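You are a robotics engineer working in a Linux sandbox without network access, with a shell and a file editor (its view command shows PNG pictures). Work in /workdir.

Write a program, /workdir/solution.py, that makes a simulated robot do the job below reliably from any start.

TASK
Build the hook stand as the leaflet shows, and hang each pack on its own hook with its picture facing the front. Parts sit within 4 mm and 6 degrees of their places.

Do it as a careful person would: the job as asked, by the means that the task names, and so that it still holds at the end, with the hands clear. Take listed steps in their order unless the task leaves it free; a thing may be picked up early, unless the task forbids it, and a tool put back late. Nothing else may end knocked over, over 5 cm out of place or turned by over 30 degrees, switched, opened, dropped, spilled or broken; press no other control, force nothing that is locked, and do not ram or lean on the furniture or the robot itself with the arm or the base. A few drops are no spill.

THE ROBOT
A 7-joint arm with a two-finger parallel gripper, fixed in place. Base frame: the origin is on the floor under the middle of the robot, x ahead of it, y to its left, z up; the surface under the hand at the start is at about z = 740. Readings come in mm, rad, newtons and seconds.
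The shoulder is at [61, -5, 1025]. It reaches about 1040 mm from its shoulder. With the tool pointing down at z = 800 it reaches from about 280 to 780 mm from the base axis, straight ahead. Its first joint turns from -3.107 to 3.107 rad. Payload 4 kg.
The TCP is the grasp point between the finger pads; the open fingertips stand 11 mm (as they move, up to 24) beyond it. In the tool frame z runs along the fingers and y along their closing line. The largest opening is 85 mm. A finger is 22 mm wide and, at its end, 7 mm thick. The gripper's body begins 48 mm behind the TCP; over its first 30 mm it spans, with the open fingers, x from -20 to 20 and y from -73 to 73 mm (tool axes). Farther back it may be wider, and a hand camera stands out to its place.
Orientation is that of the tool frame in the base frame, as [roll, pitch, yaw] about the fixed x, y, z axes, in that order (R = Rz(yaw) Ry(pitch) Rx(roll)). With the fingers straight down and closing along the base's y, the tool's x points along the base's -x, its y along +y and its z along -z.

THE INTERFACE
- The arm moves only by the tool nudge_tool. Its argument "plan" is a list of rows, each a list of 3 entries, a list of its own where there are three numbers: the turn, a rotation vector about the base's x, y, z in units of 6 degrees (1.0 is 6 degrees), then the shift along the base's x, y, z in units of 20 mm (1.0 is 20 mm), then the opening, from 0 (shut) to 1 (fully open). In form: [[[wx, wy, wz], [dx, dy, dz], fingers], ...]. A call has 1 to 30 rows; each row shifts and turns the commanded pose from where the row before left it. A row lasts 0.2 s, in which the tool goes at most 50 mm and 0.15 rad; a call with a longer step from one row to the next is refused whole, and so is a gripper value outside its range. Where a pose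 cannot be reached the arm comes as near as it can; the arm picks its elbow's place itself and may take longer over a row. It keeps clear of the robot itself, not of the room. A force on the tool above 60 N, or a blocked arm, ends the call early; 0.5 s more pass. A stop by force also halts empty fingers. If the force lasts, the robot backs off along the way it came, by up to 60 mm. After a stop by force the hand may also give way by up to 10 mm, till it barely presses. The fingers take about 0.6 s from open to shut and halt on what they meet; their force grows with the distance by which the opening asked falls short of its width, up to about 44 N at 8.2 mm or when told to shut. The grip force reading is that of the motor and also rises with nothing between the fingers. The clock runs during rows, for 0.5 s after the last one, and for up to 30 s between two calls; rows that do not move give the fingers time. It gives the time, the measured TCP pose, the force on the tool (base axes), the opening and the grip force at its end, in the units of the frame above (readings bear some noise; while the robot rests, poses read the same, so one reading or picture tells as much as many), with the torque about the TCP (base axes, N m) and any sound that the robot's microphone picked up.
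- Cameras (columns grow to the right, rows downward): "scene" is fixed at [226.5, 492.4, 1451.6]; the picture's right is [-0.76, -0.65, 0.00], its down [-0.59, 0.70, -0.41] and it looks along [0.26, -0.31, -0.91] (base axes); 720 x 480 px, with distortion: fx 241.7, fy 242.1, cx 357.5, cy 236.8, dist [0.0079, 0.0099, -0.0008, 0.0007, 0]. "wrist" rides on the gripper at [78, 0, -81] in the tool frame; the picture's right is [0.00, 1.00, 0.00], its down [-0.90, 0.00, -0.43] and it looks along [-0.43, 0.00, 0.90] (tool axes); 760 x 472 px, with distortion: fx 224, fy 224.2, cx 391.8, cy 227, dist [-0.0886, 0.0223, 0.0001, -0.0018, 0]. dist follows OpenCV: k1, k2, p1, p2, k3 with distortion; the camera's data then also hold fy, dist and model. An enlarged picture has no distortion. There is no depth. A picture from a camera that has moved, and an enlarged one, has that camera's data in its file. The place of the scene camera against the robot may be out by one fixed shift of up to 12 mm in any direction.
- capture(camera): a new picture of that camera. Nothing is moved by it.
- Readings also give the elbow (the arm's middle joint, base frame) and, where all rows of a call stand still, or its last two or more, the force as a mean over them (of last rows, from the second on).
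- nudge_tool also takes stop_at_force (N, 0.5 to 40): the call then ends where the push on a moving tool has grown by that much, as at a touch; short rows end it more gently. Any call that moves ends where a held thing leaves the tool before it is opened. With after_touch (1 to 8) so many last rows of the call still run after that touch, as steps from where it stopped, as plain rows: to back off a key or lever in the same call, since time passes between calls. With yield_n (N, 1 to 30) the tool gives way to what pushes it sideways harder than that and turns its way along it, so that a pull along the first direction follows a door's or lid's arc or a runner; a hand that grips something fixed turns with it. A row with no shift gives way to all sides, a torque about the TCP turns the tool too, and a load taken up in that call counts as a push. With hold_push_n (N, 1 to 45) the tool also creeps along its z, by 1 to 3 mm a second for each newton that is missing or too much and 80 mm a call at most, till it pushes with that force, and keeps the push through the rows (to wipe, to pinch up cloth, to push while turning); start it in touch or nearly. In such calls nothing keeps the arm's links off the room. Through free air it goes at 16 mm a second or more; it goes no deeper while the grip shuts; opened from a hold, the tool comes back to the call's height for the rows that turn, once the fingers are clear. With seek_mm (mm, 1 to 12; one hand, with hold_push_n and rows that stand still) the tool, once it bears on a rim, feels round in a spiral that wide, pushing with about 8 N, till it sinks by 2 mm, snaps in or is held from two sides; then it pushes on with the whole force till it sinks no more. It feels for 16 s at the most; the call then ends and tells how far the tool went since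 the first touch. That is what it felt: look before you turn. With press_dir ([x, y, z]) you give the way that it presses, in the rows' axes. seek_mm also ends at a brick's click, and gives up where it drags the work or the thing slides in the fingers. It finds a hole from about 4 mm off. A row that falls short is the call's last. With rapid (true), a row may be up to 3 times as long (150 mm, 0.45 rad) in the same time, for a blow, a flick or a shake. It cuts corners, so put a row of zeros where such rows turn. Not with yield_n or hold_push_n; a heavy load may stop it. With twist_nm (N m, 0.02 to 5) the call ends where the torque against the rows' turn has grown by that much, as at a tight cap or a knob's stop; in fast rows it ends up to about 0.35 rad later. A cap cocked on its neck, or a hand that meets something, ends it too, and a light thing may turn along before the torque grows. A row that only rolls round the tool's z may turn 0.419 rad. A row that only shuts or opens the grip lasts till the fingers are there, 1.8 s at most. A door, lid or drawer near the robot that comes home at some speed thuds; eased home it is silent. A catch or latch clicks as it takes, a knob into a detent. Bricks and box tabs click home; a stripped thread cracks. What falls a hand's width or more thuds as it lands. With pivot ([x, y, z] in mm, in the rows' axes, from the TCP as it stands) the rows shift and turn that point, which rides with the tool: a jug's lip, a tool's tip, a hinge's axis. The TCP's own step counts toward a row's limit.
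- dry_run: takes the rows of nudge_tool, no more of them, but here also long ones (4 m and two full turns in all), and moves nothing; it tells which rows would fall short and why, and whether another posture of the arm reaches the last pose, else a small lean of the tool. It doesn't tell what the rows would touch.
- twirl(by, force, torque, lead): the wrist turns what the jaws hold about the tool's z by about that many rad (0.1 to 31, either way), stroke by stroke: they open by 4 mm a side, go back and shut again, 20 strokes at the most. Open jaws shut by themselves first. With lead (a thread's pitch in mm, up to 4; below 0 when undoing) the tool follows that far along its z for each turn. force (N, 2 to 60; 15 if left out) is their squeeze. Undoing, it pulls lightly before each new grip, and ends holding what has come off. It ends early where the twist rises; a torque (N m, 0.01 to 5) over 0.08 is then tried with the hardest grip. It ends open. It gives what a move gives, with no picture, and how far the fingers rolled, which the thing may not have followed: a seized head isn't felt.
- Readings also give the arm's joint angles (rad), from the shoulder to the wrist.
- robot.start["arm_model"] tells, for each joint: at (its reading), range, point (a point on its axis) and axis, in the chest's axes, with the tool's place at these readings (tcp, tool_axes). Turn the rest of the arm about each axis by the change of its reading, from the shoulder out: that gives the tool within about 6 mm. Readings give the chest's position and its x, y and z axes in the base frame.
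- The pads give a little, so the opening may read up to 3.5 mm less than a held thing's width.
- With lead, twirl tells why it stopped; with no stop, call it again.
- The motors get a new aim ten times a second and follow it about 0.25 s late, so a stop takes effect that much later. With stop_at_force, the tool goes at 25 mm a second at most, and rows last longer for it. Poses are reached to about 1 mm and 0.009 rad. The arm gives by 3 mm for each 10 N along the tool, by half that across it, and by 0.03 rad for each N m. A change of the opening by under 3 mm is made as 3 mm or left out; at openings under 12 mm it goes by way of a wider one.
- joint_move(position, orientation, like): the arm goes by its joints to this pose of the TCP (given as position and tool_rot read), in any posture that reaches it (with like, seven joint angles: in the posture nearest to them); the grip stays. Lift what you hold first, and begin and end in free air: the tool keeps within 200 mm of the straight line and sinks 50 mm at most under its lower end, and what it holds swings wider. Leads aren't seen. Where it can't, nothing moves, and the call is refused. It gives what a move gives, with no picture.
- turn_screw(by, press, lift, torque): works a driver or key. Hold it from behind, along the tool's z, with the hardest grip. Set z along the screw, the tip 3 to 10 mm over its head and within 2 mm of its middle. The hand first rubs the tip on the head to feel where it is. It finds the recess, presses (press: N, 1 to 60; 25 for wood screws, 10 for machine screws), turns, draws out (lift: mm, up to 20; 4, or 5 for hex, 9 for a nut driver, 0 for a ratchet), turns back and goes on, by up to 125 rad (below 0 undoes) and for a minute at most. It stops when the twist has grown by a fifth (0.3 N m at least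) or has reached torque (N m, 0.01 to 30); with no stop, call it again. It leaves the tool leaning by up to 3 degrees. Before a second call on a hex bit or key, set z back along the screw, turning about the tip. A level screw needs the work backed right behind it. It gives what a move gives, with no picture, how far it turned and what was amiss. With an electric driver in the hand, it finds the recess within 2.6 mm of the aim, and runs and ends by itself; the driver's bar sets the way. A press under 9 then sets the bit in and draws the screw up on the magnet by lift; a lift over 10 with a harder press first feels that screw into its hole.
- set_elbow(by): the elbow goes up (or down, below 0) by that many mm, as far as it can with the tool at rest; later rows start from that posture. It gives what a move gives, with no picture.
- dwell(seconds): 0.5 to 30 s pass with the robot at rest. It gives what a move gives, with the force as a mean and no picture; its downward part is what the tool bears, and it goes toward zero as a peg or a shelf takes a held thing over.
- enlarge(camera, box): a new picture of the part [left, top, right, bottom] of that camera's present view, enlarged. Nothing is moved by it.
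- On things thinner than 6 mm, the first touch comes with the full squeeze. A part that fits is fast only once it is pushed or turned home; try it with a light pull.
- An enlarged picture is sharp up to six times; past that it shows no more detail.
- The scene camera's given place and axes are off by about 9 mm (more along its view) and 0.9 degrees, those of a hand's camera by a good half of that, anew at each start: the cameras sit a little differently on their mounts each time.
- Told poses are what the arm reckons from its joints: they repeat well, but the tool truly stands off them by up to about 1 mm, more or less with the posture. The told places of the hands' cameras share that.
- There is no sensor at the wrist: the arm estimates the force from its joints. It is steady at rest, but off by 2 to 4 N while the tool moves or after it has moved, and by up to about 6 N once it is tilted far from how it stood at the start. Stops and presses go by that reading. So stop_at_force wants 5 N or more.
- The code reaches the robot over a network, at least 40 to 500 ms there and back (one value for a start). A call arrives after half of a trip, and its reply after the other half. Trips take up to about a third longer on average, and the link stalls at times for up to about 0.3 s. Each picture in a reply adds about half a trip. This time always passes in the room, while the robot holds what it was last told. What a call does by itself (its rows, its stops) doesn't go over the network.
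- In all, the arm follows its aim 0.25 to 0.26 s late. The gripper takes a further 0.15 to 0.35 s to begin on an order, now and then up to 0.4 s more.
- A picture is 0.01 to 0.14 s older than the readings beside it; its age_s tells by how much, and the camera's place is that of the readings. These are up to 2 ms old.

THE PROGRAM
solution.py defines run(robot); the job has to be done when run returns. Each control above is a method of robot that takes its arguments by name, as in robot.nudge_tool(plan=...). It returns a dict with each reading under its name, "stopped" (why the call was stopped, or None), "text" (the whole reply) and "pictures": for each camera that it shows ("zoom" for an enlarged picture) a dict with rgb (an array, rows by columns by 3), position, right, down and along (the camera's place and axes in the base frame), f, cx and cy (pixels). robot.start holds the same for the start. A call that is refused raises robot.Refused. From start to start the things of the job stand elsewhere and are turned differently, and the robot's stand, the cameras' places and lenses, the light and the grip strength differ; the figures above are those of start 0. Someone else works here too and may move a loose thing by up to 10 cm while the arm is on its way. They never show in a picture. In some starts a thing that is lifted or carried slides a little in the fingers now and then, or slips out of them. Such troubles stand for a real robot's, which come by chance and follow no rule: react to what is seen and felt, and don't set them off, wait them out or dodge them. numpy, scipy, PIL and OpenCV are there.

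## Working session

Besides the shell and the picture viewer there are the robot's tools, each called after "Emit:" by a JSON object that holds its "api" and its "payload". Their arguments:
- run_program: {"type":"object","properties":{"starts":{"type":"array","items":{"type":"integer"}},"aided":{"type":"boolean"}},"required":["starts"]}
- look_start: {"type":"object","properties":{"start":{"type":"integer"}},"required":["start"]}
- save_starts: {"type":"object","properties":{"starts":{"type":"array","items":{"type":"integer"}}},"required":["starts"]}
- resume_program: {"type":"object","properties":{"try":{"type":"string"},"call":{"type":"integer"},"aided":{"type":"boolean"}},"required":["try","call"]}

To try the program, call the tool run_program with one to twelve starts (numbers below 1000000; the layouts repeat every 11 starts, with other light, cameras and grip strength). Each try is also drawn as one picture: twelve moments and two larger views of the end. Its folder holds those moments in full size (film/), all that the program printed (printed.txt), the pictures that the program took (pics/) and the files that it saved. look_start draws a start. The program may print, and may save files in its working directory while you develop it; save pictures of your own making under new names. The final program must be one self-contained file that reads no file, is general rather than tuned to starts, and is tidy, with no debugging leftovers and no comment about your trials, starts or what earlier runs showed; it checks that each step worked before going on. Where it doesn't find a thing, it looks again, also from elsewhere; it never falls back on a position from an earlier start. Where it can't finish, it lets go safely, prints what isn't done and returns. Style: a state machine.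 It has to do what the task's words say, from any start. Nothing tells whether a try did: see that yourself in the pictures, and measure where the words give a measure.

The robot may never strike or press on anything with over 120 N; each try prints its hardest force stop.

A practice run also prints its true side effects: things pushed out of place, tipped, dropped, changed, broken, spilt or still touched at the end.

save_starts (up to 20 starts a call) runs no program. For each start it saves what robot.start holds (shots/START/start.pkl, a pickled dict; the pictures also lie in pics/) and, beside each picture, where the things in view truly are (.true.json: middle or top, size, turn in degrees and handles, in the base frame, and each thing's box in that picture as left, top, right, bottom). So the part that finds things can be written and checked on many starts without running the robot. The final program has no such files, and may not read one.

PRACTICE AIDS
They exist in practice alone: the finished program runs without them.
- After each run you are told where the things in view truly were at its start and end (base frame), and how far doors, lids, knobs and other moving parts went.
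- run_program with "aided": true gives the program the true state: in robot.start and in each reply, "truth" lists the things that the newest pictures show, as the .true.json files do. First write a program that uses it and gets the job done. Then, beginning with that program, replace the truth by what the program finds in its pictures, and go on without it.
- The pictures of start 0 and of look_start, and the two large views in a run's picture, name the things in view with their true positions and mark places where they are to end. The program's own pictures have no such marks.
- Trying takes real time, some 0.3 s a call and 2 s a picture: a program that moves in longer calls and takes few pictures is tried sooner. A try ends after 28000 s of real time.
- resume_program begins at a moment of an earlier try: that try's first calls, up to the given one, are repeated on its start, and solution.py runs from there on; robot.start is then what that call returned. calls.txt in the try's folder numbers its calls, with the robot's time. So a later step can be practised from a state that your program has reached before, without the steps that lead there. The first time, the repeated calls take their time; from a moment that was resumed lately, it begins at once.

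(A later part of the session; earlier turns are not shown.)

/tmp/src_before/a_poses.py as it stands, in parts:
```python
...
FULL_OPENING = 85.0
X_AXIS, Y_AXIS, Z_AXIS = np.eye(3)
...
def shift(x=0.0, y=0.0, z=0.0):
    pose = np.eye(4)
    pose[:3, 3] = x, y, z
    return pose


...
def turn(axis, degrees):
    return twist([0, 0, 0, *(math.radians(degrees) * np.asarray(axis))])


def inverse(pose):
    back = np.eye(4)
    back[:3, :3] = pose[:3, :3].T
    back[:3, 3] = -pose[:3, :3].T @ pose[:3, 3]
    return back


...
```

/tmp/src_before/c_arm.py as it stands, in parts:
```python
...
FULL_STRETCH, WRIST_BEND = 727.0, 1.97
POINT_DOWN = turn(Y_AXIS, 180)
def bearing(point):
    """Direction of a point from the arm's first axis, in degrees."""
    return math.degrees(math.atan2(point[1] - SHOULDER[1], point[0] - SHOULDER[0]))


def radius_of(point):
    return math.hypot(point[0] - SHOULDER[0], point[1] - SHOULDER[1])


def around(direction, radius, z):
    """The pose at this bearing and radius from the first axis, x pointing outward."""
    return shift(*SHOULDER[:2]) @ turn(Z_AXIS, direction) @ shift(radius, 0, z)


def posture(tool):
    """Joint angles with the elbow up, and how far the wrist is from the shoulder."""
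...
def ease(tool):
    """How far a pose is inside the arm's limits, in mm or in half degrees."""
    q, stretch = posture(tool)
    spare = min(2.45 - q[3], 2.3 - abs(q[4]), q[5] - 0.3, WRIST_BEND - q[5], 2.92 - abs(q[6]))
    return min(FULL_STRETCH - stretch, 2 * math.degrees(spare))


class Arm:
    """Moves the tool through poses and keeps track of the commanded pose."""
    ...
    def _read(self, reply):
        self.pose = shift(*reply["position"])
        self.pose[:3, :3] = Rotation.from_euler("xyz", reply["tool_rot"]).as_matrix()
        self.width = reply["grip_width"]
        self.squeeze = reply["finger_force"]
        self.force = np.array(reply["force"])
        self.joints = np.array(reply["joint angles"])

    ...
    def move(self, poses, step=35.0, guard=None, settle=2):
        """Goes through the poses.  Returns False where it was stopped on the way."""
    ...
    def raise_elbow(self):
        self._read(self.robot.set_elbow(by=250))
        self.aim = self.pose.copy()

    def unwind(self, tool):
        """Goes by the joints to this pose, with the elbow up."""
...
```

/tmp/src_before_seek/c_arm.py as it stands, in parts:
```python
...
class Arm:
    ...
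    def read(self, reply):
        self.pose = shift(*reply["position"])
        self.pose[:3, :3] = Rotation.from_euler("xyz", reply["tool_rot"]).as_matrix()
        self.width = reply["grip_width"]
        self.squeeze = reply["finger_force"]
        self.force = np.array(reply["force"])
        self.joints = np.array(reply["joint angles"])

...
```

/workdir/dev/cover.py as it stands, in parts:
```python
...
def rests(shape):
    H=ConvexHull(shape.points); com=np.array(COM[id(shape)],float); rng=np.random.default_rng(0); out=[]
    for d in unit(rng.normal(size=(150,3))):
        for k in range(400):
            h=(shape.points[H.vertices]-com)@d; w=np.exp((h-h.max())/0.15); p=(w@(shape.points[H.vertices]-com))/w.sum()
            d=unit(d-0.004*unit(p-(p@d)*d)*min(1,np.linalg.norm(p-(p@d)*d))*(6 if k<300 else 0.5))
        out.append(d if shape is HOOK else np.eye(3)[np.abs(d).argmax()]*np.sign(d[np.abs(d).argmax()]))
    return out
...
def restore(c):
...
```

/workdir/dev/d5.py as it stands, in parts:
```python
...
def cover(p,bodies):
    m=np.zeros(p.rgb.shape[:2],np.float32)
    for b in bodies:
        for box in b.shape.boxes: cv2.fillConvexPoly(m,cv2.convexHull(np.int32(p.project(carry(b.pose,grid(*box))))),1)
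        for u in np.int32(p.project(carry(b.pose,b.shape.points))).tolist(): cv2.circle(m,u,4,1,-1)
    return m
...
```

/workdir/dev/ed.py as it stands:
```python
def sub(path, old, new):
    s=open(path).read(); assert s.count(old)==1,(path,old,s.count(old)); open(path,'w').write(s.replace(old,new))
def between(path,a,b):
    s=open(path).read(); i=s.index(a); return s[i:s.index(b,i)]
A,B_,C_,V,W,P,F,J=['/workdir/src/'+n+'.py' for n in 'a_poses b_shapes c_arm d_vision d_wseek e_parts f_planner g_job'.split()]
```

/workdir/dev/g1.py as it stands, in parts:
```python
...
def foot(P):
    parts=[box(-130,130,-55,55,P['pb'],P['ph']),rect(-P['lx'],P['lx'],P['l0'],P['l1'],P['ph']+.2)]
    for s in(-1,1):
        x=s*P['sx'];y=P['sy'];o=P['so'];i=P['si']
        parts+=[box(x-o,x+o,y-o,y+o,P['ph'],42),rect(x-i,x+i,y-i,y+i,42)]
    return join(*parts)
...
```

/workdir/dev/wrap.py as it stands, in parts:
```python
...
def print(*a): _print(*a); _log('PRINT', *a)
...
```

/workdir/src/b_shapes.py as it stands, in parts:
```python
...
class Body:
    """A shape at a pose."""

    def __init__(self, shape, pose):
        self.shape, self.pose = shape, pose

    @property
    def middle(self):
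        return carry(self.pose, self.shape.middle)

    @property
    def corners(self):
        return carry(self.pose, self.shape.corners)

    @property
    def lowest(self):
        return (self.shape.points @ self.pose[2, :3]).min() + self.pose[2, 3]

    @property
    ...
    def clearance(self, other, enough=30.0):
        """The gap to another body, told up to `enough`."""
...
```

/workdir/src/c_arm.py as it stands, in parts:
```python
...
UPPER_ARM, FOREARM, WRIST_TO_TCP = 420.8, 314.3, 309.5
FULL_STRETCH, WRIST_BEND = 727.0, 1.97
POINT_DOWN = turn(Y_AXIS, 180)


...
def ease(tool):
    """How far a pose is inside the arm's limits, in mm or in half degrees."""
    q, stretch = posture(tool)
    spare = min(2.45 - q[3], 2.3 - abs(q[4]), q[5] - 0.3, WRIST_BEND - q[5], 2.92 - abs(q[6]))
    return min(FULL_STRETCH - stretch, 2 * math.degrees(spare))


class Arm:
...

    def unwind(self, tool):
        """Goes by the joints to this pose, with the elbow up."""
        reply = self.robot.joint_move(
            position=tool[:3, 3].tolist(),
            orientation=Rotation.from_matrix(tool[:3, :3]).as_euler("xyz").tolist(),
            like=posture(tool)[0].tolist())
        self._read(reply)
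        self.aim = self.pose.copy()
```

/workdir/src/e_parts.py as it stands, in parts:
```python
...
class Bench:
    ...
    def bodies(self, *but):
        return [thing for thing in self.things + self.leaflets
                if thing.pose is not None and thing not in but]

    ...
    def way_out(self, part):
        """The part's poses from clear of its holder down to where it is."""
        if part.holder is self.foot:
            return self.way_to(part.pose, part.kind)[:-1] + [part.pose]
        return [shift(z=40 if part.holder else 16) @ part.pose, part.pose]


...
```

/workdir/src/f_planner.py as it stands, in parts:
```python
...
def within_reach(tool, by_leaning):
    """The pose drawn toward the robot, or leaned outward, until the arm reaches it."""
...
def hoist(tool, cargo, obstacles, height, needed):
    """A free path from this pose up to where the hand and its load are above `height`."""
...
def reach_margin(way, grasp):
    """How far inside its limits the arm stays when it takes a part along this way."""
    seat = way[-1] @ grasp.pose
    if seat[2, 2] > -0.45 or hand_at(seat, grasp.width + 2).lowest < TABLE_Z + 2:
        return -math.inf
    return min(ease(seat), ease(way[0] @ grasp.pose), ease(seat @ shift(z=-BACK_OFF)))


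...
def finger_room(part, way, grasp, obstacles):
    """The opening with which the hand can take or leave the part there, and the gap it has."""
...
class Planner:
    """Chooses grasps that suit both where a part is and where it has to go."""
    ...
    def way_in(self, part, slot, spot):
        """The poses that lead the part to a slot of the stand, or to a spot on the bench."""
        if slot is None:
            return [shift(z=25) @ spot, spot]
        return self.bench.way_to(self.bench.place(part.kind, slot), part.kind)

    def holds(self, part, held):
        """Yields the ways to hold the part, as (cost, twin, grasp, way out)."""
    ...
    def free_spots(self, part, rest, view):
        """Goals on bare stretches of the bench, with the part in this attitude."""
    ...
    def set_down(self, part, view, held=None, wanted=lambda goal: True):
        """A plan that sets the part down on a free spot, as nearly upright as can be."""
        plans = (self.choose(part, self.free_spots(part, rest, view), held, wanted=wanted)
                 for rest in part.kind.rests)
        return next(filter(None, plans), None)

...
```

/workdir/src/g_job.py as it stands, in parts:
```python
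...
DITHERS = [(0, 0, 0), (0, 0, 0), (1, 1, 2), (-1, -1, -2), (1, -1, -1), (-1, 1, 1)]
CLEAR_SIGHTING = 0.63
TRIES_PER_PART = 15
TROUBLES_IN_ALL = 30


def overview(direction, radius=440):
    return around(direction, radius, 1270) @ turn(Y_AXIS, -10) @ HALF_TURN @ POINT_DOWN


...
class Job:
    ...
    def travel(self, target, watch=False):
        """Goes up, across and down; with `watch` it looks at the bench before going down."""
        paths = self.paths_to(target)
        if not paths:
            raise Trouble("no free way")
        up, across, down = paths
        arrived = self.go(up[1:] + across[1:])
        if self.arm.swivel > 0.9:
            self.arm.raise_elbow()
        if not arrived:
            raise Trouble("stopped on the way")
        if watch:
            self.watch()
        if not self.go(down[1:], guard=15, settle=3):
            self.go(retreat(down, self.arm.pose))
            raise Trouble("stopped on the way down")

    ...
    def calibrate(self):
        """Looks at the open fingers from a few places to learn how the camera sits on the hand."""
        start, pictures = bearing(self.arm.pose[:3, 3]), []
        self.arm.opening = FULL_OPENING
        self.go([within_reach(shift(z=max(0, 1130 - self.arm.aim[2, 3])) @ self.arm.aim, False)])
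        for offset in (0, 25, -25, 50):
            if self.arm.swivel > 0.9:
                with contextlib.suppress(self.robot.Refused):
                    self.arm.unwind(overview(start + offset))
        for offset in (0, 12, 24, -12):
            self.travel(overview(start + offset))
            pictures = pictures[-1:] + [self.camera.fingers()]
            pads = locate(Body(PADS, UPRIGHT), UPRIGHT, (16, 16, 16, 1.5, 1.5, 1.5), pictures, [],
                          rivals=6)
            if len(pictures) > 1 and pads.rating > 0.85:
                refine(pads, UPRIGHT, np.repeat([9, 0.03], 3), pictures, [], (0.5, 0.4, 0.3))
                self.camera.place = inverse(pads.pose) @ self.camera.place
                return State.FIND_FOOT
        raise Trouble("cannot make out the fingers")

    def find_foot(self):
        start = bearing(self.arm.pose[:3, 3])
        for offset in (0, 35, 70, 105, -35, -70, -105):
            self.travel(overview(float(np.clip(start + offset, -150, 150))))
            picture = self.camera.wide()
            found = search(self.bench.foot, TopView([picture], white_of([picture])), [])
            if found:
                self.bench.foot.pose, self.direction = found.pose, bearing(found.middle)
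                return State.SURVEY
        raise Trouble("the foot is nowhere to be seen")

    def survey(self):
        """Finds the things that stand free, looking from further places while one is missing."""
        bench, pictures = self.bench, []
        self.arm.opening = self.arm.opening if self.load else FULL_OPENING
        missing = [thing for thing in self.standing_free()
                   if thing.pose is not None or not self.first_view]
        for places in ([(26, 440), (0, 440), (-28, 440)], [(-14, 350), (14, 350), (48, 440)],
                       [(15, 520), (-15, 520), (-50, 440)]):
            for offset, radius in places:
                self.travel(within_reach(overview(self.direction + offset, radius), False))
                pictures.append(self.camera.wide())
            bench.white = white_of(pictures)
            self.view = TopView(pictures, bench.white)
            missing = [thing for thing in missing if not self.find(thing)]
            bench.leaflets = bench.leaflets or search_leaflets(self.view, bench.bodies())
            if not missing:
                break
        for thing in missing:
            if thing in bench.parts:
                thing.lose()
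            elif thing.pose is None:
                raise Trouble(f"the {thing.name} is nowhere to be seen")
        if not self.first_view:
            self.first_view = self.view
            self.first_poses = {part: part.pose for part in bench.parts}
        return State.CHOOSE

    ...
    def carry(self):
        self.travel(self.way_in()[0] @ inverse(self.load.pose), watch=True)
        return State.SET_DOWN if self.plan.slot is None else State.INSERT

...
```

```bash
cd /workdir && grep -h -B1 " set_e" runs/0[12]*/log.txt | grep -v "^--" | sed 's/F\[.*\] w[0-9.]* f[0-9.]*//' | cut -c1-110 | grep -v "97.9" | head -30; cat src/a_poses.py src/b_shapes.py src/c_arm.py > solution.py && cat >> solution.py <<'EOF'
def run(robot):
    np.set_printoptions(precision=2,suppress=True)
    arm=Arm(robot)
    def show(tag,r):
        arm._read(r); arm.aim=arm.pose.copy()
        print(tag, arm.joints, posture(arm.pose)[0], r['elbow'], [l for l in r['text'].split('\n') if 'reach' in l])
    show('start',robot.start)
    for by in (25,10,5,5,250,-20,10,10,10,10): show(f'by {by}',robot.set_elbow(by=by))
    for z in (0,-60,-120):
        try:
            arm.unwind(shift(z=z)@arm.pose); print('unwound',z,arm.joints, posture(arm.pose)[0]); break
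        except robot.Refused as e: print(z,e)
EOF
```

```text
   #8 t19 nudge n8 gNone p[ 340.1  359.  1044.5]  dq1.07 e51 
   #9 t21 set_e n0 gNone p[ 340.   359.  1044.6]  dq0.51 e51 
   #162 t409 nudge n19 gNone p[ 47.5 532.1 953.1]  dq1.28 e63 
   #163 t412 set_e n0 gNone p[ 47.6 532.1 952.9]  dq0.35 e63 
   #207 t524 nudge n1 gNone p[209.2 622.  960.8]  dq0.93 e62 
   #208 t527 set_e n0 gNone p[209.4 622.2 961. ]  dq0.30 e62 
   #256 t660 nudge n1 gNone p[209.3 621.9 959.9]  dq0.90 e62 
   #257 t662 set_e n0 gNone p[209.1 622.2 960.4]  dq0.22 e62 
   #161 t372 nudge n7 gNone p[ 203.   319.4 1270. ]  dq0.95 e17 
   #162 t373 set_e n0 gNone p[ 203.1  319.3 1270.1]  dq0.95 e17 
   #164 t376 nudge n10 gNone p[ -16.   433.5 1269.6]  dq1.17 e12 
   #165 t377 set_e n0 gNone p[ -15.8  433.3 1269.9]  dq1.17 e12 
   #167 t380 nudge n10 gNone p[ 249.2  441.5 1269.5]  dq1.01 e6 
   #168 t383 set_e n0 gNone p[ 248.8  441.6 1269.7]  dq0.38 e6 
   #185 t437 nudge n13 gNone p[266.7 523.  951.7]  dq1.06 e54 
   #186 t439 set_e n0 gNone p[266.7 522.8 952.4]  dq0.39 e54 
   #17 t39 nudge n6 gNone p[  98.1  438.8 1269.6]  dq0.90 e12 
   #18 t40 set_e n0 gNone p[  98.1  438.8 1269.7]  dq0.90 e12 
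   #170 t357 nudge n11 gNone p[ 99.6 708.4 953.7]  dq0.93 e18 
   #171 t360 set_e n0 gNone p[ 99.4 708.3 953.9]  dq0.05 e18 
   #8 t19 nudge n8 gNone p[ 340.2  358.3 1044.8]  dq1.07 e51 
   #9 t21 set_e n0 gNone p[ 340.2  358.5 1045. ]  dq0.50 e51 
   #186 t401 nudge n3 gNone p[159.2 529.1 952.5]  dq1.02 e21 
   #187 t404 set_e n0 gNone p[158.4 529.1 951.8]  dq0.24 e21 
   #114 t267 nudge n18 gNone p[195.1 655.1 953. ]  dq1.02 e18 
   #115 t269 set_e n0 gNone p[195.2 655.  953.1]  dq0.39 e17 
   #165 t385 nudge n24 gNone p[ 57.9 543.2 951.9]  dq1.24 e43 
   #166 t388 set_e n0 gNone p[ 57.1 542.7 952.1]  dq0.27 e43 
   #210 t499 nudge n8 gNone p[ 68.  605.5 951.9]  dq1.04 e68 
   #211 t501 set_e n0 gNone p[ 68.1 605.5 952.2]  dq0.25 e68 
```

Emit:
{"api": "resume_program", "payload": {"try": "024_start41", "call": 2, "aided": true}}

```text
start 41: the program ran to its end; ended at 18 s after 13 calls; force stops 0; side effects: none; picture: runs/027_start41/film.png
truly, at the start (base frame, mm): stand foot middle [297.0, 571.0, 761.0], turned 138.0 degrees; square post middle [558.0, 448.0, 823.0], turned -53.0 degrees; square post middle [520.0, 419.0, 823.0], turned -53.0 degrees; crossbar middle [143.0, 537.0, 752.0], turned 140.0 degrees; loop hook middle [471.0, 398.0, 771.0], turned -143.0 degrees; bag clip pack middle [139.0, 727.0, 792.0], turned -30.0 degrees; loop hook middle [424.0, 363.0, 771.0], turned -143.0 degrees; jar label pack middle [186.0, 759.0, 792.0], turned -134.0 degrees; loop hook middle [378.0, 329.0, 771.0], turned -143.0 degrees; drying sachet pack middle [101.0, 686.0, 792.0], turned -64.0 degrees
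truly, at the end (base frame, mm): stand foot middle [297.0, 571.0, 761.0], turned 138.0 degrees; square post middle [558.0, 448.0, 823.0], turned -53.0 degrees; square post middle [520.0, 419.0, 823.0], turned -53.0 degrees; crossbar middle [143.0, 537.0, 752.0], turned 140.0 degrees; loop hook middle [471.0, 398.0, 771.0], turned -143.0 degrees; bag clip pack middle [139.0, 727.0, 792.0], turned -30.0 degrees; loop hook middle [424.0, 363.0, 771.0], turned -143.0 degrees; jar label pack middle [186.0, 759.0, 792.0], turned -134.0 degrees; loop hook middle [378.0, 329.0, 771.0], turned -143.0 degrees; drying sachet pack middle [101.0, 686.0, 792.0], turned -64.0 degrees
start [ 1.15  0.46 -1.34  0.82  0.61  1.97 -0.37] [ 1.74  0.25  0.    0.85 -0.    1.86  0.  ] [143.9, 162.1, 1404.0] []
by 25 [ 1.15  0.46 -1.34  0.82  0.61  1.97 -0.37] [ 1.74  0.25  0.    0.85 -0.    1.86  0.  ] [143.9, 162.1, 1404.0] ['out of reach, approached as far as the arm can: row 1']
by 10 [ 1.15  0.46 -1.34  0.82  0.61  1.97 -0.37] [ 1.74  0.25  0.    0.85 -0.    1.86  0.  ] [143.9, 162.1, 1404.0] []
by 5 [ 1.15  0.46 -1.34  0.82  0.61  1.97 -0.37] [ 1.74  0.25  0.    0.85 -0.    1.86  0.  ] [143.9, 162.1, 1404.0] []
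by 5 [ 1.15  0.46 -1.34  0.82  0.61  1.97 -0.37] [ 1.74  0.25  0.    0.85 -0.    1.86  0.  ] [143.9, 162.1, 1404.0] []
by 250 [ 1.15  0.46 -1.34  0.82  0.61  1.97 -0.37] [ 1.74  0.25  0.    0.85 -0.    1.86  0.  ] [143.9, 162.1, 1404.0] ['out of reach, approached as far as the arm can: row 1']
by -20 [ 1.15  0.55 -1.58  0.82  0.8   2.05 -0.47] [ 1.75  0.25  0.    0.85 -0.    1.86 -0.  ] [159.2, 191.0, 1385.8] []
by 10 [ 1.15  0.51 -1.47  0.82  0.71  2.01 -0.43] [ 1.74  0.25  0.    0.85 -0.    1.86  0.  ] [153.0, 177.1, 1395.1] []
by 10 [ 1.16  0.46 -1.34  0.82  0.62  1.97 -0.37] [ 1.75  0.25  0.    0.85 -0.    1.87 -0.  ] [142.9, 163.0, 1404.0] []
by 10 [ 1.16  0.46 -1.34  0.82  0.62  1.97 -0.37] [ 1.74  0.25  0.    0.85 -0.    1.86  0.  ] [142.9, 163.0, 1404.0] []
by 10 [ 1.16  0.46 -1.34  0.82  0.62  1.97 -0.37] [ 1.74  0.25  0.    0.85 -0.    1.86  0.  ] [142.9, 163.0, 1404.0] []
0 it found no way there; nothing moved
-60 it found no way there; nothing moved
-120 it found no way there; nothing moved
```

```bash
cd /workdir && grep -h -B1 " joint" runs/0[12]*/log.txt | grep -v "^--" | sed 's/F\[.*\] w[0-9.]* f[0-9.]*//' | cut -c1-110 | head -20; ls runs/027_start41/film | tail -4; cat runs/027_start41/calls.txt | tail -4
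```

```text
   #1 t2 nudge n4 gNone p[ 405.2  216.7 1130.3]  dq0.59 e39 
   #2 t10 joint n0 gNone p[ 433.1  234.  1270. ]  dq0.01 e11 
   #1 t2 nudge n4 gNone p[ 405.2  216.7 1130.3]  dq0.59 e39 
   #2 t10 joint n0 gNone p[ 433.1  234.  1270. ]  dq0.01 e11 
   #1 t2 nudge n6 gNone p[ 296.3  351.2 1130. ]  dq0.03 e43 
   #2 t9 joint n0 gNone p[ 305.7  364.9 1269.4]  dq0.01 e13 
   #1 t2 nudge n5 gNone p[ 447.4   94.9 1129.6]  dq1.07 e2 
   #2 t10 joint n0 gNone p[ 487.2  105.5 1270.3]  dq0.05 e12 
   #1 t2 nudge n5 gNone p[ 460.2   -8.9 1130.4]  dq5.56 e-23 
   #2 t10 joint n0 gNone p[ 500.3  -11.2 1269.5]  dq0.01 e12 
   #1 t1 nudge n4 gNone p[ 402.9  130.1 1130.5]  dq0.98 e16 
   #2 t10 joint n0 gNone p[ 471.4  156.6 1269.8]  dq0.02 e12 
   #1 t2 nudge n5 gNone p[ 460.2   -8.9 1130.4]  dq5.56 e-23 
   #2 t10 joint n0 gNone p[ 500.3  -11.2 1269.5]  dq0.01 e12 
   #1 t1 nudge n4 gNone p[ 402.9  130.1 1130.5]  dq0.98 e16 
   #2 t10 joint n0 gNone p[ 471.4  156.6 1269.8]  dq0.02 e12 
   #1 t2 nudge n6 gNone p[ 458.9   33.8 1130.4]  dq2.23 e-16 
   #2 t10 joint n0 gNone p[ 498.3   36.6 1270.1]  dq0.03 e11 
   #1 t2 nudge n5 gNone p[ 447.4   94.9 1129.6]  dq1.07 e2 
   #2 t10 joint n0 gNone p[ 487.2  105.5 1270.3]  dq0.05 e12 
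08_14s.png
09_14s.png
10_18s.png
11_18s.png
9 14.6 s set_elbow
10 15.7 s set_elbow
11 16.6 s set_elbow
12 17.5 s set_elbow
```

View /workdir/runs/027_start41/film.png

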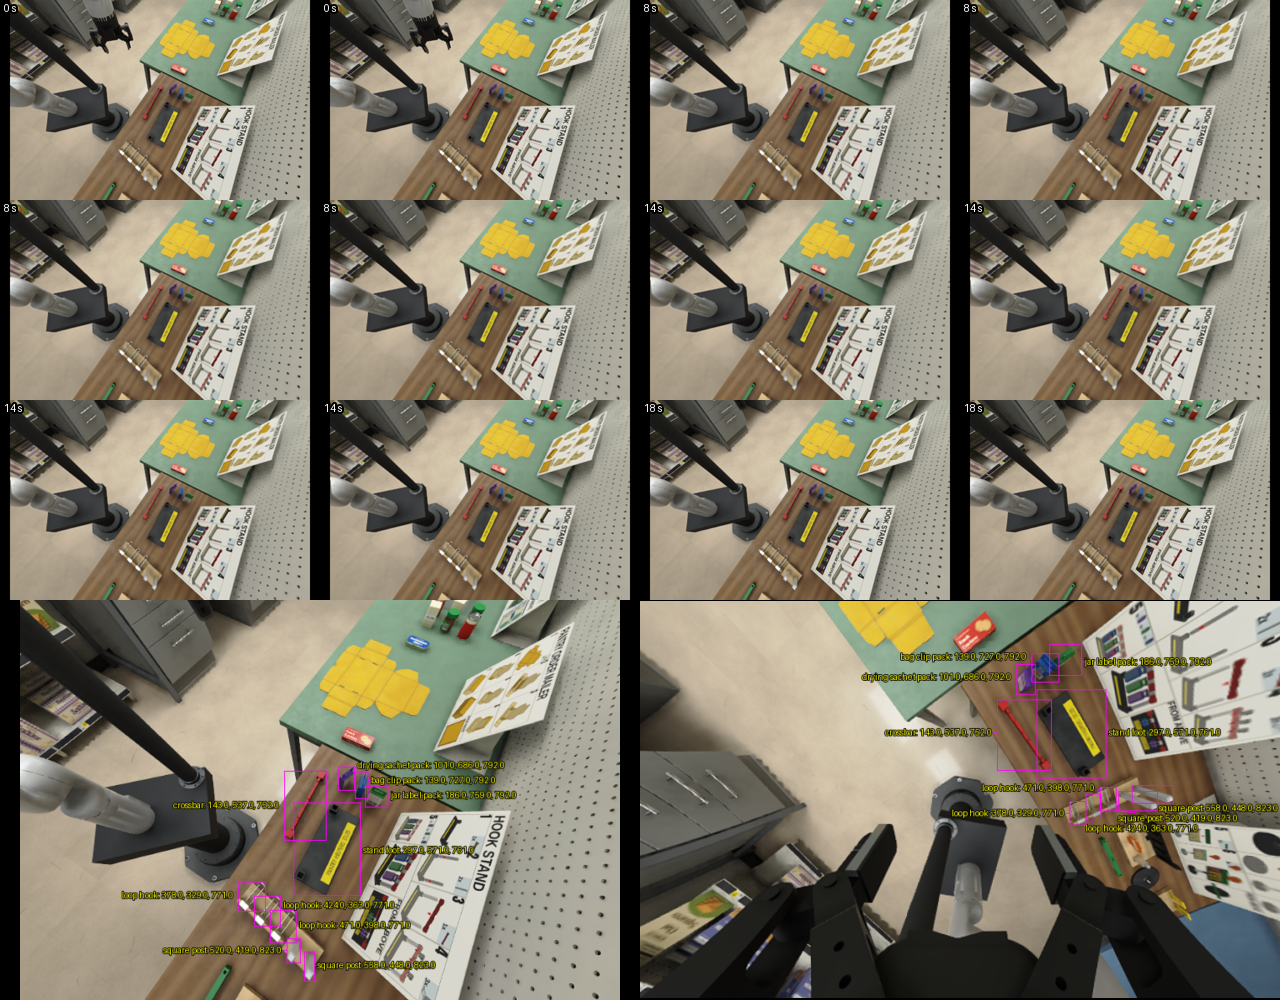

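```bash
cd /workdir && cat > /tmp/m.py <<'EOF'
import pickle,numpy as np,cv2,glob
ims=[]
for s in (0,2,8,13,19,24,27,30):
    try: d=pickle.load(open(f'shots/{s}/start.pkl','rb'))
    except Exception as e: print(s,'none'); continue
    p=d['pictures']['scene']; im=p['rgb'][:,:,::-1].copy()
    R=np.array([p['right'],p['down'],p['along']]); e=np.array(p['position'])
    def pr(x):
        c=R@(np.array(x)-e); return (int(p['cx']+p['f']*c[0]/c[2]),int(p['cy']+p['f']*c[1]/c[2]))
    for xy,col in (((60,0),(0,255,0)),((-60,200),(0,0,255))): cv2.line(im,pr((*xy,850)),pr((*xy,1300)),col,1)
    cv2.putText(im,str(s),(5,20),0,0.7,(255,0,0),2); ims.append(im[:360,:400]); print(s,np.round(e),d['position'])
while len(ims)%4: ims.append(ims[0]*0)
cv2.imwrite('v/a.jpg',np.vstack([np.hstack(ims[i:i+4]) for i in range(0,len(ims),4)]))
EOF
python3 /tmp/m.py
```

```text
0 [ 226.  492. 1452.] [405.7, 216.7, 1086.5]
2 [  68.  500. 1297.] [460.2, -9.6, 1047.6]
8 [ 390.  642. 1454.] [459.2, 33.7, 1023.0]
13 [ 232.  650. 1453.] [290.2, 357.0, 1063.7]
19 [ 218.  642. 1291.] [176.4, 387.0, 1000.1]
24 [ 231.  495. 1453.] [431.5, -27.7, 1078.9]
27 [  64.  506. 1455.] [438.3, 174.1, 1020.4]
30 [ 394. -628. 1304.] [477.0, 260.9, 1009.0]
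```

View /workdir/v/a.jpg

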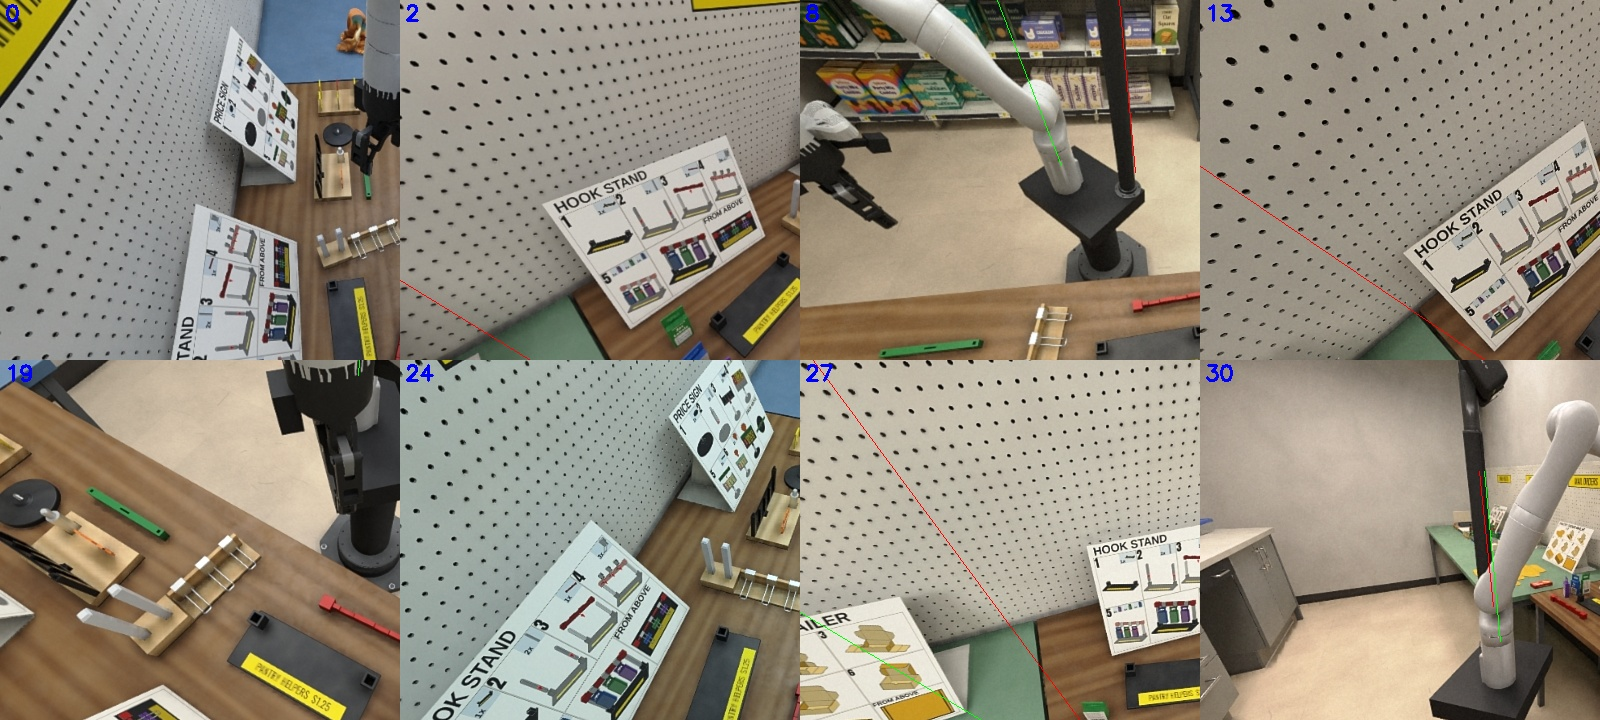

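```bash
cd /workdir && cat src/a_poses.py src/b_shapes.py src/c_arm.py > solution.py && cat >> solution.py <<'EOF'
def run(robot):
    np.set_printoptions(precision=2,suppress=True)
    arm=Arm(robot)
    def at(b,r,z,lean): return around(b,r,z) @ turn(Y_AXIS, -lean) @ turn(Z_AXIS,180) @ POINT_DOWN
    for r,z,lean in ((440,1270,10),(350,1270,10),(520,1230,10),(400,1000,0),(550,960,0),(680,930,5),(550,960,30)):
        arm.unwind(at(60,r,z,lean)); line=f'r{r} z{z} l{lean}: '
        for b in range(70,125,5):
            ok=arm.move([at(b,r,z,lean)]); line+=f'{b}:{arm.swivel:.2f} '
            if not ok: line+='SHORT '; break
        ok=arm.move([at(b,r,z,lean) for b in range(b-5,55,-5)]); line+=f'back {ok} {arm.swivel:.2f}'
        print(line)
EOF
```

```text
(no output)
```

Emit:
{"api": "resume_program", "payload": {"try": "023_start0", "call": 1, "aided": true}}

```text
start 0: the program crashed; ended at 28 s after 12 calls; force stops 0; side effects: none; picture: runs/028_start0/film.png
truly, at the start (base frame, mm): stand foot middle [270.0, 477.0, 761.0], turned -41.0 degrees; square post middle [457.0, 374.0, 823.0], turned -27.0 degrees; square post middle [435.0, 331.0, 823.0], turned -27.0 degrees; crossbar middle [169.0, 376.0, 752.0], turned -66.0 degrees; loop hook middle [399.0, 291.0, 771.0], turned -117.0 degrees; bag clip pack middle [57.0, 543.0, 792.0], turned -35.0 degrees; loop hook middle [373.0, 239.0, 771.0], turned -117.0 degrees; jar label pack middle [194.0, 655.0, 792.0], turned -50.0 degrees; loop hook middle [347.0, 188.0, 771.0], turned -117.0 degrees; drying sachet pack middle [68.0, 605.0, 792.0], turned -51.0 degrees; hook block middle [406.0, 274.0, 762.0], turned -117.0 degrees; sale flash middle [599.0, 146.0, 783.0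], turned -45.0 degrees; top rail middle [567.0, 58.0, 751.0], turned -45.0 degrees; sign frame middle [680.0, 171.0, 799.0], turned -45.0 degrees; fitting block middle [652.0, 143.0, 749.0], turned -45.0 degrees; sign stem middle [670.0, 76.0, 781.0], turned 135.0 degrees
truly, at the end (base frame, mm): stand foot middle [270.0, 477.0, 761.0], turned -41.0 degrees; square post middle [457.0, 374.0, 823.0], turned -27.0 degrees; square post middle [435.0, 331.0, 823.0], turned -27.0 degrees; crossbar middle [169.0, 376.0, 752.0], turned -66.0 degrees; loop hook middle [399.0, 291.0, 771.0], turned -117.0 degrees; bag clip pack middle [57.0, 543.0, 792.0], turned -35.0 degrees; loop hook middle [373.0, 239.0, 771.0], turned -117.0 degrees; jar label pack middle [194.0, 655.0, 792.0], turned -50.0 degrees; loop hook middle [347.0, 188.0, 771.0], turned -117.0 degrees; drying sachet pack middle [68.0, 605.0, 792.0], turned -51.0 degrees
r440 z1270 l10: 70:0.11 75:0.15 80:0.12 85:0.27 90:0.71 95:0.97 100:1.20 105:1.51 110:1.51 SHORT back False 1.51
Traceback (most recent call last):
  File "solution.py", line 437, in run
    arm.unwind(at(60,r,z,lean)); line=f'r{r} z{z} l{lean}: '
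    ~~~~~~~~~~^^^^^^^^^^^^^^^^^
  File "solution.py", line 425, in unwind
    reply = self.robot.joint_move(
Refused: it found no way there; nothing moved
```

```bash
cd /workdir && cat src/a_poses.py src/b_shapes.py src/c_arm.py > solution.py && cat >> solution.py <<'EOF'
def run(robot):
    np.set_printoptions(precision=2,suppress=True)
    arm=Arm(robot)
    def at(b,r,z,lean): return around(b,r,z) @ turn(Y_AXIS, -lean) @ turn(Z_AXIS,180) @ POINT_DOWN
    for r,z,lean in ((350,1270,10),(520,1200,10),(400,1000,0),(550,960,0),(680,930,5),(550,960,30)):
        try: arm.unwind(at(60,r,z,lean))
        except robot.Refused: print('refused'); arm.move([at(60,r,z,lean)])
        line=f'r{r} z{z} l{lean}: '
        for b in range(80,120,5):
            ok=arm.move([at(b,r,z,lean)]); line+=f'{b}:{arm.swivel:.2f} '
            if not ok: line+='SHORT '; break
        ok=arm.move([at(b,r,z,lean) for b in range(b-15,55,-5)]); line+=f'back {ok} {arm.swivel:.2f}'
        print(line)
EOF
```

```text
(no output)
```

Emit:
{"api": "resume_program", "payload": {"try": "023_start0", "call": 1, "aided": true}}

```text
start 0: the program ran to its end; ended at 134 s after 58 calls; force stops 0; side effects: none; picture: runs/029_start0/film.png
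truly, at the start (base frame, mm): stand foot middle [270.0, 477.0, 761.0], turned -41.0 degrees; square post middle [457.0, 374.0, 823.0], turned -27.0 degrees; square post middle [435.0, 331.0, 823.0], turned -27.0 degrees; crossbar middle [169.0, 376.0, 752.0], turned -66.0 degrees; loop hook middle [399.0, 291.0, 771.0], turned -117.0 degrees; bag clip pack middle [57.0, 543.0, 792.0], turned -35.0 degrees; loop hook middle [373.0, 239.0, 771.0], turned -117.0 degrees; jar label pack middle [194.0, 655.0, 792.0], turned -50.0 degrees; loop hook middle [347.0, 188.0, 771.0], turned -117.0 degrees; drying sachet pack middle [68.0, 605.0, 792.0], turned -51.0 degrees; hook block middle [406.0, 274.0, 762.0], turned -117.0 degrees; sale flash middle [599.0, 146.0, 783.0], turned -45.0 degrees; top rail middle [567.0, 58.0, 751.0], turned -45.0 degrees; sign frame middle [680.0, 171.0, 799.0], turned -45.0 degrees; fitting block middle [652.0, 143.0, 749.0], turned -45.0 degrees; sign stem middle [670.0, 76.0, 781.0], turned 135.0 degrees
truly, at the end (base frame, mm): stand foot middle [270.0, 477.0, 761.0], turned -41.0 degrees; square post middle [457.0, 374.0, 823.0], turned -27.0 degrees; square post middle [435.0, 331.0, 823.0], turned -27.0 degrees; crossbar middle [169.0, 376.0, 752.0], turned -66.0 degrees; loop hook middle [399.0, 291.0, 771.0], turned -117.0 degrees; bag clip pack middle [57.0, 543.0, 792.0], turned -35.0 degrees; jar label pack middle [194.0, 655.0, 792.0], turned -50.0 degrees; drying sachet pack middle [68.0, 605.0, 792.0], turned -51.0 degrees; leaflet middle [471.0, 610.0, 873.0], turned -41.0 degrees; hook block middle [406.0, 274.0, 762.0], turned -117.0 degrees
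refused
r350 z1270 l10: 80:1.51 85:1.59 90:1.65 95:1.69 100:1.69 SHORT back True 1.75
r520 z1200 l10: 80:0.16 85:0.19 90:0.22 95:0.26 100:0.28 105:0.41 110:0.86 115:1.05 back True 0.87
r400 z1000 l0: 80:0.19 85:0.23 90:0.27 95:0.31 100:0.35 105:0.39 110:0.59 115:0.83 back True 0.47
r550 z960 l0: 80:0.13 85:0.16 90:0.19 95:0.22 100:0.21 105:0.24 110:0.27 115:0.39 back True 0.15
r680 z930 l5: 80:0.08 85:0.10 90:0.11 95:0.13 100:0.14 105:0.16 110:0.18 115:0.29 back True 0.13
r550 z960 l30: 80:0.10 85:0.12 90:0.15 95:0.16 100:0.19 105:0.37 110:0.50 115:0.66 back True 0.48
```

```bash
cd /workdir && export OMP_NUM_THREADS=1 && cat > /tmp/e.py <<'EOF'
exec(open('/workdir/dev/ed.py').read())
sub(C_,"""FULL_STRETCH, WRIST_BEND = 727.0, 1.97
""","""FULL_STRETCH, WRIST_BEND = 727.0, 1.97
LEFTMOST, LEFTMOST_HIGH = 110, 84  # bearings beyond which the robot's own mast is in the way
""")
sub(C_,"""    return min(FULL_STRETCH - stretch, 2 * math.degrees(spare))
""","""    return min(FULL_STRETCH - stretch, 2 * math.degrees(spare), 2 * (LEFTMOST - math.degrees(q[0])))
""")
sub(C_,'''    def unwind(self, tool):
        """Goes by the joints to this pose, with the elbow up."""
        reply = self.robot.joint_move(
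            position=tool[:3, 3].tolist(),
            orientation=Rotation.from_matrix(tool[:3, :3]).as_euler("xyz").tolist(),
            like=posture(tool)[0].tolist())
        self._read(reply)
        self.aim = self.pose.copy()
''','''    def unwind(self, tool):
        """Goes by the joints to this pose, with the elbow up, if there is such a way."""
        with contextlib.suppress(self.robot.Refused):
            self._read(self.robot.joint_move(
                position=tool[:3, 3].tolist(),
                orientation=Rotation.from_matrix(tool[:3, :3]).as_euler("xyz").tolist(),
                like=posture(tool)[0].tolist()))
            self.aim = self.pose.copy()
''')
sub(C_,'''    @property
    def swivel(self):
        """How far (rad) the joints are from the posture with the elbow up."""
        return np.abs(self.joints - posture(self.pose)[0]).max()
''','''    @property
    def askew(self):
        """Whether the joints have drifted far from the posture with the elbow up."""
        return np.abs(self.joints - posture(self.pose)[0]).max() > 0.9
''')
sub(J,"""def overview(direction, radius=440):
    return around(direction, radius, 1270) @ turn(Y_AXIS, -10) @ HALF_TURN @ POINT_DOWN
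""","""def overview(direction, radius=440, height=1270):
    place = around(min(direction, LEFTMOST_HIGH), radius, height)
    return place @ turn(Y_AXIS, -10) @ HALF_TURN @ POINT_DOWN
""")
sub(J,"""        if self.arm.swivel > 0.9:
            self.arm.raise_elbow()
        if not arrived:
""","""        if self.arm.askew and self.arm.pose[2, 3] > FREE_AIR:
            self.arm.unwind(across[-1])
        if self.arm.askew:
            self.arm.raise_elbow()
        if not arrived:
""")
sub(J,"""        start, pictures = bearing(self.arm.pose[:3, 3]), []
        self.arm.opening = FULL_OPENING
        self.go([within_reach(shift(z=max(0, 1130 - self.arm.aim[2, 3])) @ self.arm.aim, False)])
        for offset in (0, 25, -25, 50):
            if self.arm.swivel > 0.9:
                with contextlib.suppress(self.robot.Refused):
                    self.arm.unwind(overview(start + offset))
        for offset in (0, 12, 24, -12):
""","""        start, pictures = min(bearing(self.arm.pose[:3, 3]), LEFTMOST_HIGH - 24), []
        self.arm.opening = FULL_OPENING
        rise = max(0, FREE_AIR - self.arm.aim[2, 3])
        self.go([within_reach(shift(z=rise) @ self.arm.aim, False)])
        for offset in (0, -25, 25, -50):
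            if self.arm.askew:
                self.arm.unwind(overview(start + offset))
        for offset in (0, 12, 24, -12):
""")
sub(J,"""        start = bearing(self.arm.pose[:3, 3])
        for offset in (0, 35, 70, 105, -35, -70, -105):
            self.travel(overview(float(np.clip(start + offset, -150, 150))))
""","""        start = bearing(self.arm.pose[:3, 3])
        for direction in sorted(range(-130, 81, 30), key=lambda angle: abs(angle - start)):
            self.travel(overview(direction))
""")
sub(J,"""TRIES_PER_PART = 15
""","""FREE_AIR = 1130.0  # the height from which the arm may move by its joints
TRIES_PER_PART = 15
""")
EOF
python3 /tmp/e.py; cat > /tmp/t.py <<'EOF'
exec(open('/workdir/dev/lib.py').read())
for r,z in ((440,1270),(350,1270),(520,1270),(350,1230),(350,1200),(520,1200),(530,1180),(560,1150),(380,1230)):
    t=overview(50,r,z); w=within_reach(t,False); print(r,z,round(ease(t)),posture(t)[0],round(posture(t)[1]),radius_of(w[:3,3]),round(ease(w)))
EOF
python3 /tmp/t.py
```

```text
440 1270 12 [ 0.87  0.26  0.    0.84 -0.    1.87 -0.  ] 672 440.0 12
350 1270 17 [ 0.87  0.02  0.    1.12 -0.    1.82  0.  ] 625 350.0 17
520 1270 -7 [ 0.87  0.53  0.    0.4  -0.    2.04 -0.  ] 721 480.0 5
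350 1230 33 [ 0.87 -0.01  0.    1.3  -0.    1.68  0.  ] 590 350.0 33
350 1200 44 [ 0.87 -0.03  0.    1.41 -0.    1.59 -0.  ] 564 350.0 44
520 1200 31 [ 0.87  0.41  0.    0.86 -0.    1.7  -0.  ] 669 520.0 31
530 1180 38 [ 0.87  0.42  0.    0.91 -0.    1.64 -0.  ] 662 530.0 38
560 1150 44 [ 0.87  0.49  0.    0.9  -0.    1.58 -0.  ] 664 560.0 44
380 1230 33 [ 0.87  0.06  0.    1.22 -0.    1.69 -0.  ] 605 380.0 33
```

```bash
cd /workdir && export OMP_NUM_THREADS=1 && cat > /tmp/e.py <<'EOF'
exec(open('/workdir/dev/ed.py').read())
sub(J,"""        for places in ([(26, 440), (0, 440), (-28, 440)], [(-14, 350), (14, 350), (48, 440)],
                       [(15, 520), (-15, 520), (-50, 440)]):
            for offset, radius in places:
                self.travel(within_reach(overview(self.direction + offset, radius), False))
""","""        for offsets, radius, height in SURVEYS:
            for offset in offsets:
                self.travel(overview(self.direction + offset, radius, height))
""")
sub(J,"""CLEAR_SIGHTING = 0.63
""","""# Where the bench is looked at from: bearings from the foot's, radius and height.
SURVEYS = [((26, 0, -28), 440, 1270), ((-14, 14, 40), 420, 1160), ((20, -10, -45), 520, 1200)]
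CLEAR_SIGHTING = 0.63
""")
sub(P,"""        return [shift(z=40 if part.holder else 16) @ part.pose, part.pose]
""","""        for rise in [40] if part.holder else range(16, 65, 8):
            lifted = Body(part.shape, shift(z=rise) @ part.pose)
            if all(lifted.clearance(other, 5) > 4 for other in self.bodies(part)
                   if part.clearance(other, 5) < 2):
                break
        return [lifted.pose, part.pose]
""")
EOF
python3 /tmp/e.py; cat > /tmp/t.py <<'EOF'
exec(open('/workdir/dev/cover.py').read().split("if __name__=='__main__':\n    if sys.argv[1]=='make'")[0])
S=pickle.load(open('/workdir/dev/cover.pkl','rb'))
import collections
for i in map(int,sys.argv[1:]):
    B,part=restore(S[i]); Pl=Planner(B); obs=B.bodies(part); H=list(Pl.holds(part,None)); C=collections.Counter(); good=[]
    for cost,twin,g,way in H:
        take,spare=finger_room(part,way,g,obs)
        if spare<=1.5: C['room']+=1; continue
        if not hoist(way[0]@g.pose,Cargo(g.width,Body(part.shape,inverse(g.pose))),obs,CLEAR_HEIGHT,1.5): C['hoist']+=1; continue
        good.append(g)
    print(i,part.name,len(H),dict(C),len(good),'rise',(H[0][3][0][2,3]-H[0][3][1][2,3]) if H else None,'spots',[len(Pl.free_spots(part,r,B.view)) for r in part.kind.rests], 'foot',carry(inverse(B.foot.pose),part.middle).round(),'axis',(inverse(B.foot.pose)@part.pose)[:3,2].round(1), 'r',radius_of(part.middle).__round__())
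EOF
python3 /tmp/t.py 5 94 19 111 115
```

```text
5 post 2 168 {'room': 96} 72 rise 40.0 spots [72] foot [87. 41. 18.] axis [-0.4  0.9  0. ] r 543
94 hook 2 21 {'room': 21} 0 rise 16.0 spots [72, 72, 72, 72, 72, 72] foot [-53. 130.  11.] axis [ 0.  1. -0.] r 507
19 green pack 66 {'room': 66} 0 rise 16.0 spots [72, 72, 72, 72, 72] foot [-8. 79. 11.] axis [ 1. -0.  0.] r 599
111 post 2 240 {'room': 152, 'hoist': 88} 0 rise 16.0 spots [72] foot [ -9. 100.   8.] axis [ 1.  -0.3  0. ] r 603
115 crossbar 40 {} 40 rise 16.0 spots [46, 72, 36, 46] foot [  66. -197.   12.] axis [ 0.8 -0.6  0. ] r 639
```

```bash
cd /workdir && export OMP_NUM_THREADS=1 && cat > /tmp/t.py <<'EOF'
exec(open('/workdir/dev/cover.py').read().split("if __name__=='__main__':\n    if sys.argv[1]=='make'")[0])
S=pickle.load(open('/workdir/dev/cover.pkl','rb'))
import collections
B,part=restore(S[115]); Pl=Planner(B)
for k in range(3):
    plan=Pl.set_down(part,B.view); part.pose=plan.spot
    print('spot',radius_of(part.middle).__round__(),bearing(part.middle).__round__(),'up',plan.spot[2,:3].round(1),'long axis',(inverse(around(bearing(part.middle),0,0))@part.pose)[:3,0].round(1),'w',plan.grasp.width)
    obs=B.bodies(part); H=list(Pl.holds(part,None)); goals=Pl.free_spots(part,BAR_KIND.rests[1],B.view); C=collections.Counter()
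    for cost,twin,g,way in H:
        for goal in goals:
            w=Pl.way_in(part,*goal); m=reach_margin(w,g)
            if m==-math.inf: C['att']+=1
            elif m<=0: C['reach']+=1
            elif finger_room(part,way,g,obs)[1]<=1.5: C['take']+=1
            elif finger_room(part,w,g,obs)[1]<=1.5: C['leave']+=1
            elif not hoist(w[0]@g.pose,Cargo(g.width,Body(part.shape,inverse(g.pose))),obs,CLEAR_HEIGHT,1.5): C['hoist']+=1
            else: C['ok']+=1
    print(len(H),dict(C))
EOF
python3 /tmp/t.py
```

```text
spot 680 77 up [0. 1. 0.] long axis [-1.  0.  0.] w 24.2
12 {'att': 864}
spot 680 77 up [0. 1. 0.] long axis [-1.  0.  0.] w 24.2
12 {'att': 864}
spot 680 77 up [0. 1. 0.] long axis [-1.  0.  0.] w 24.2
12 {'att': 864}
```

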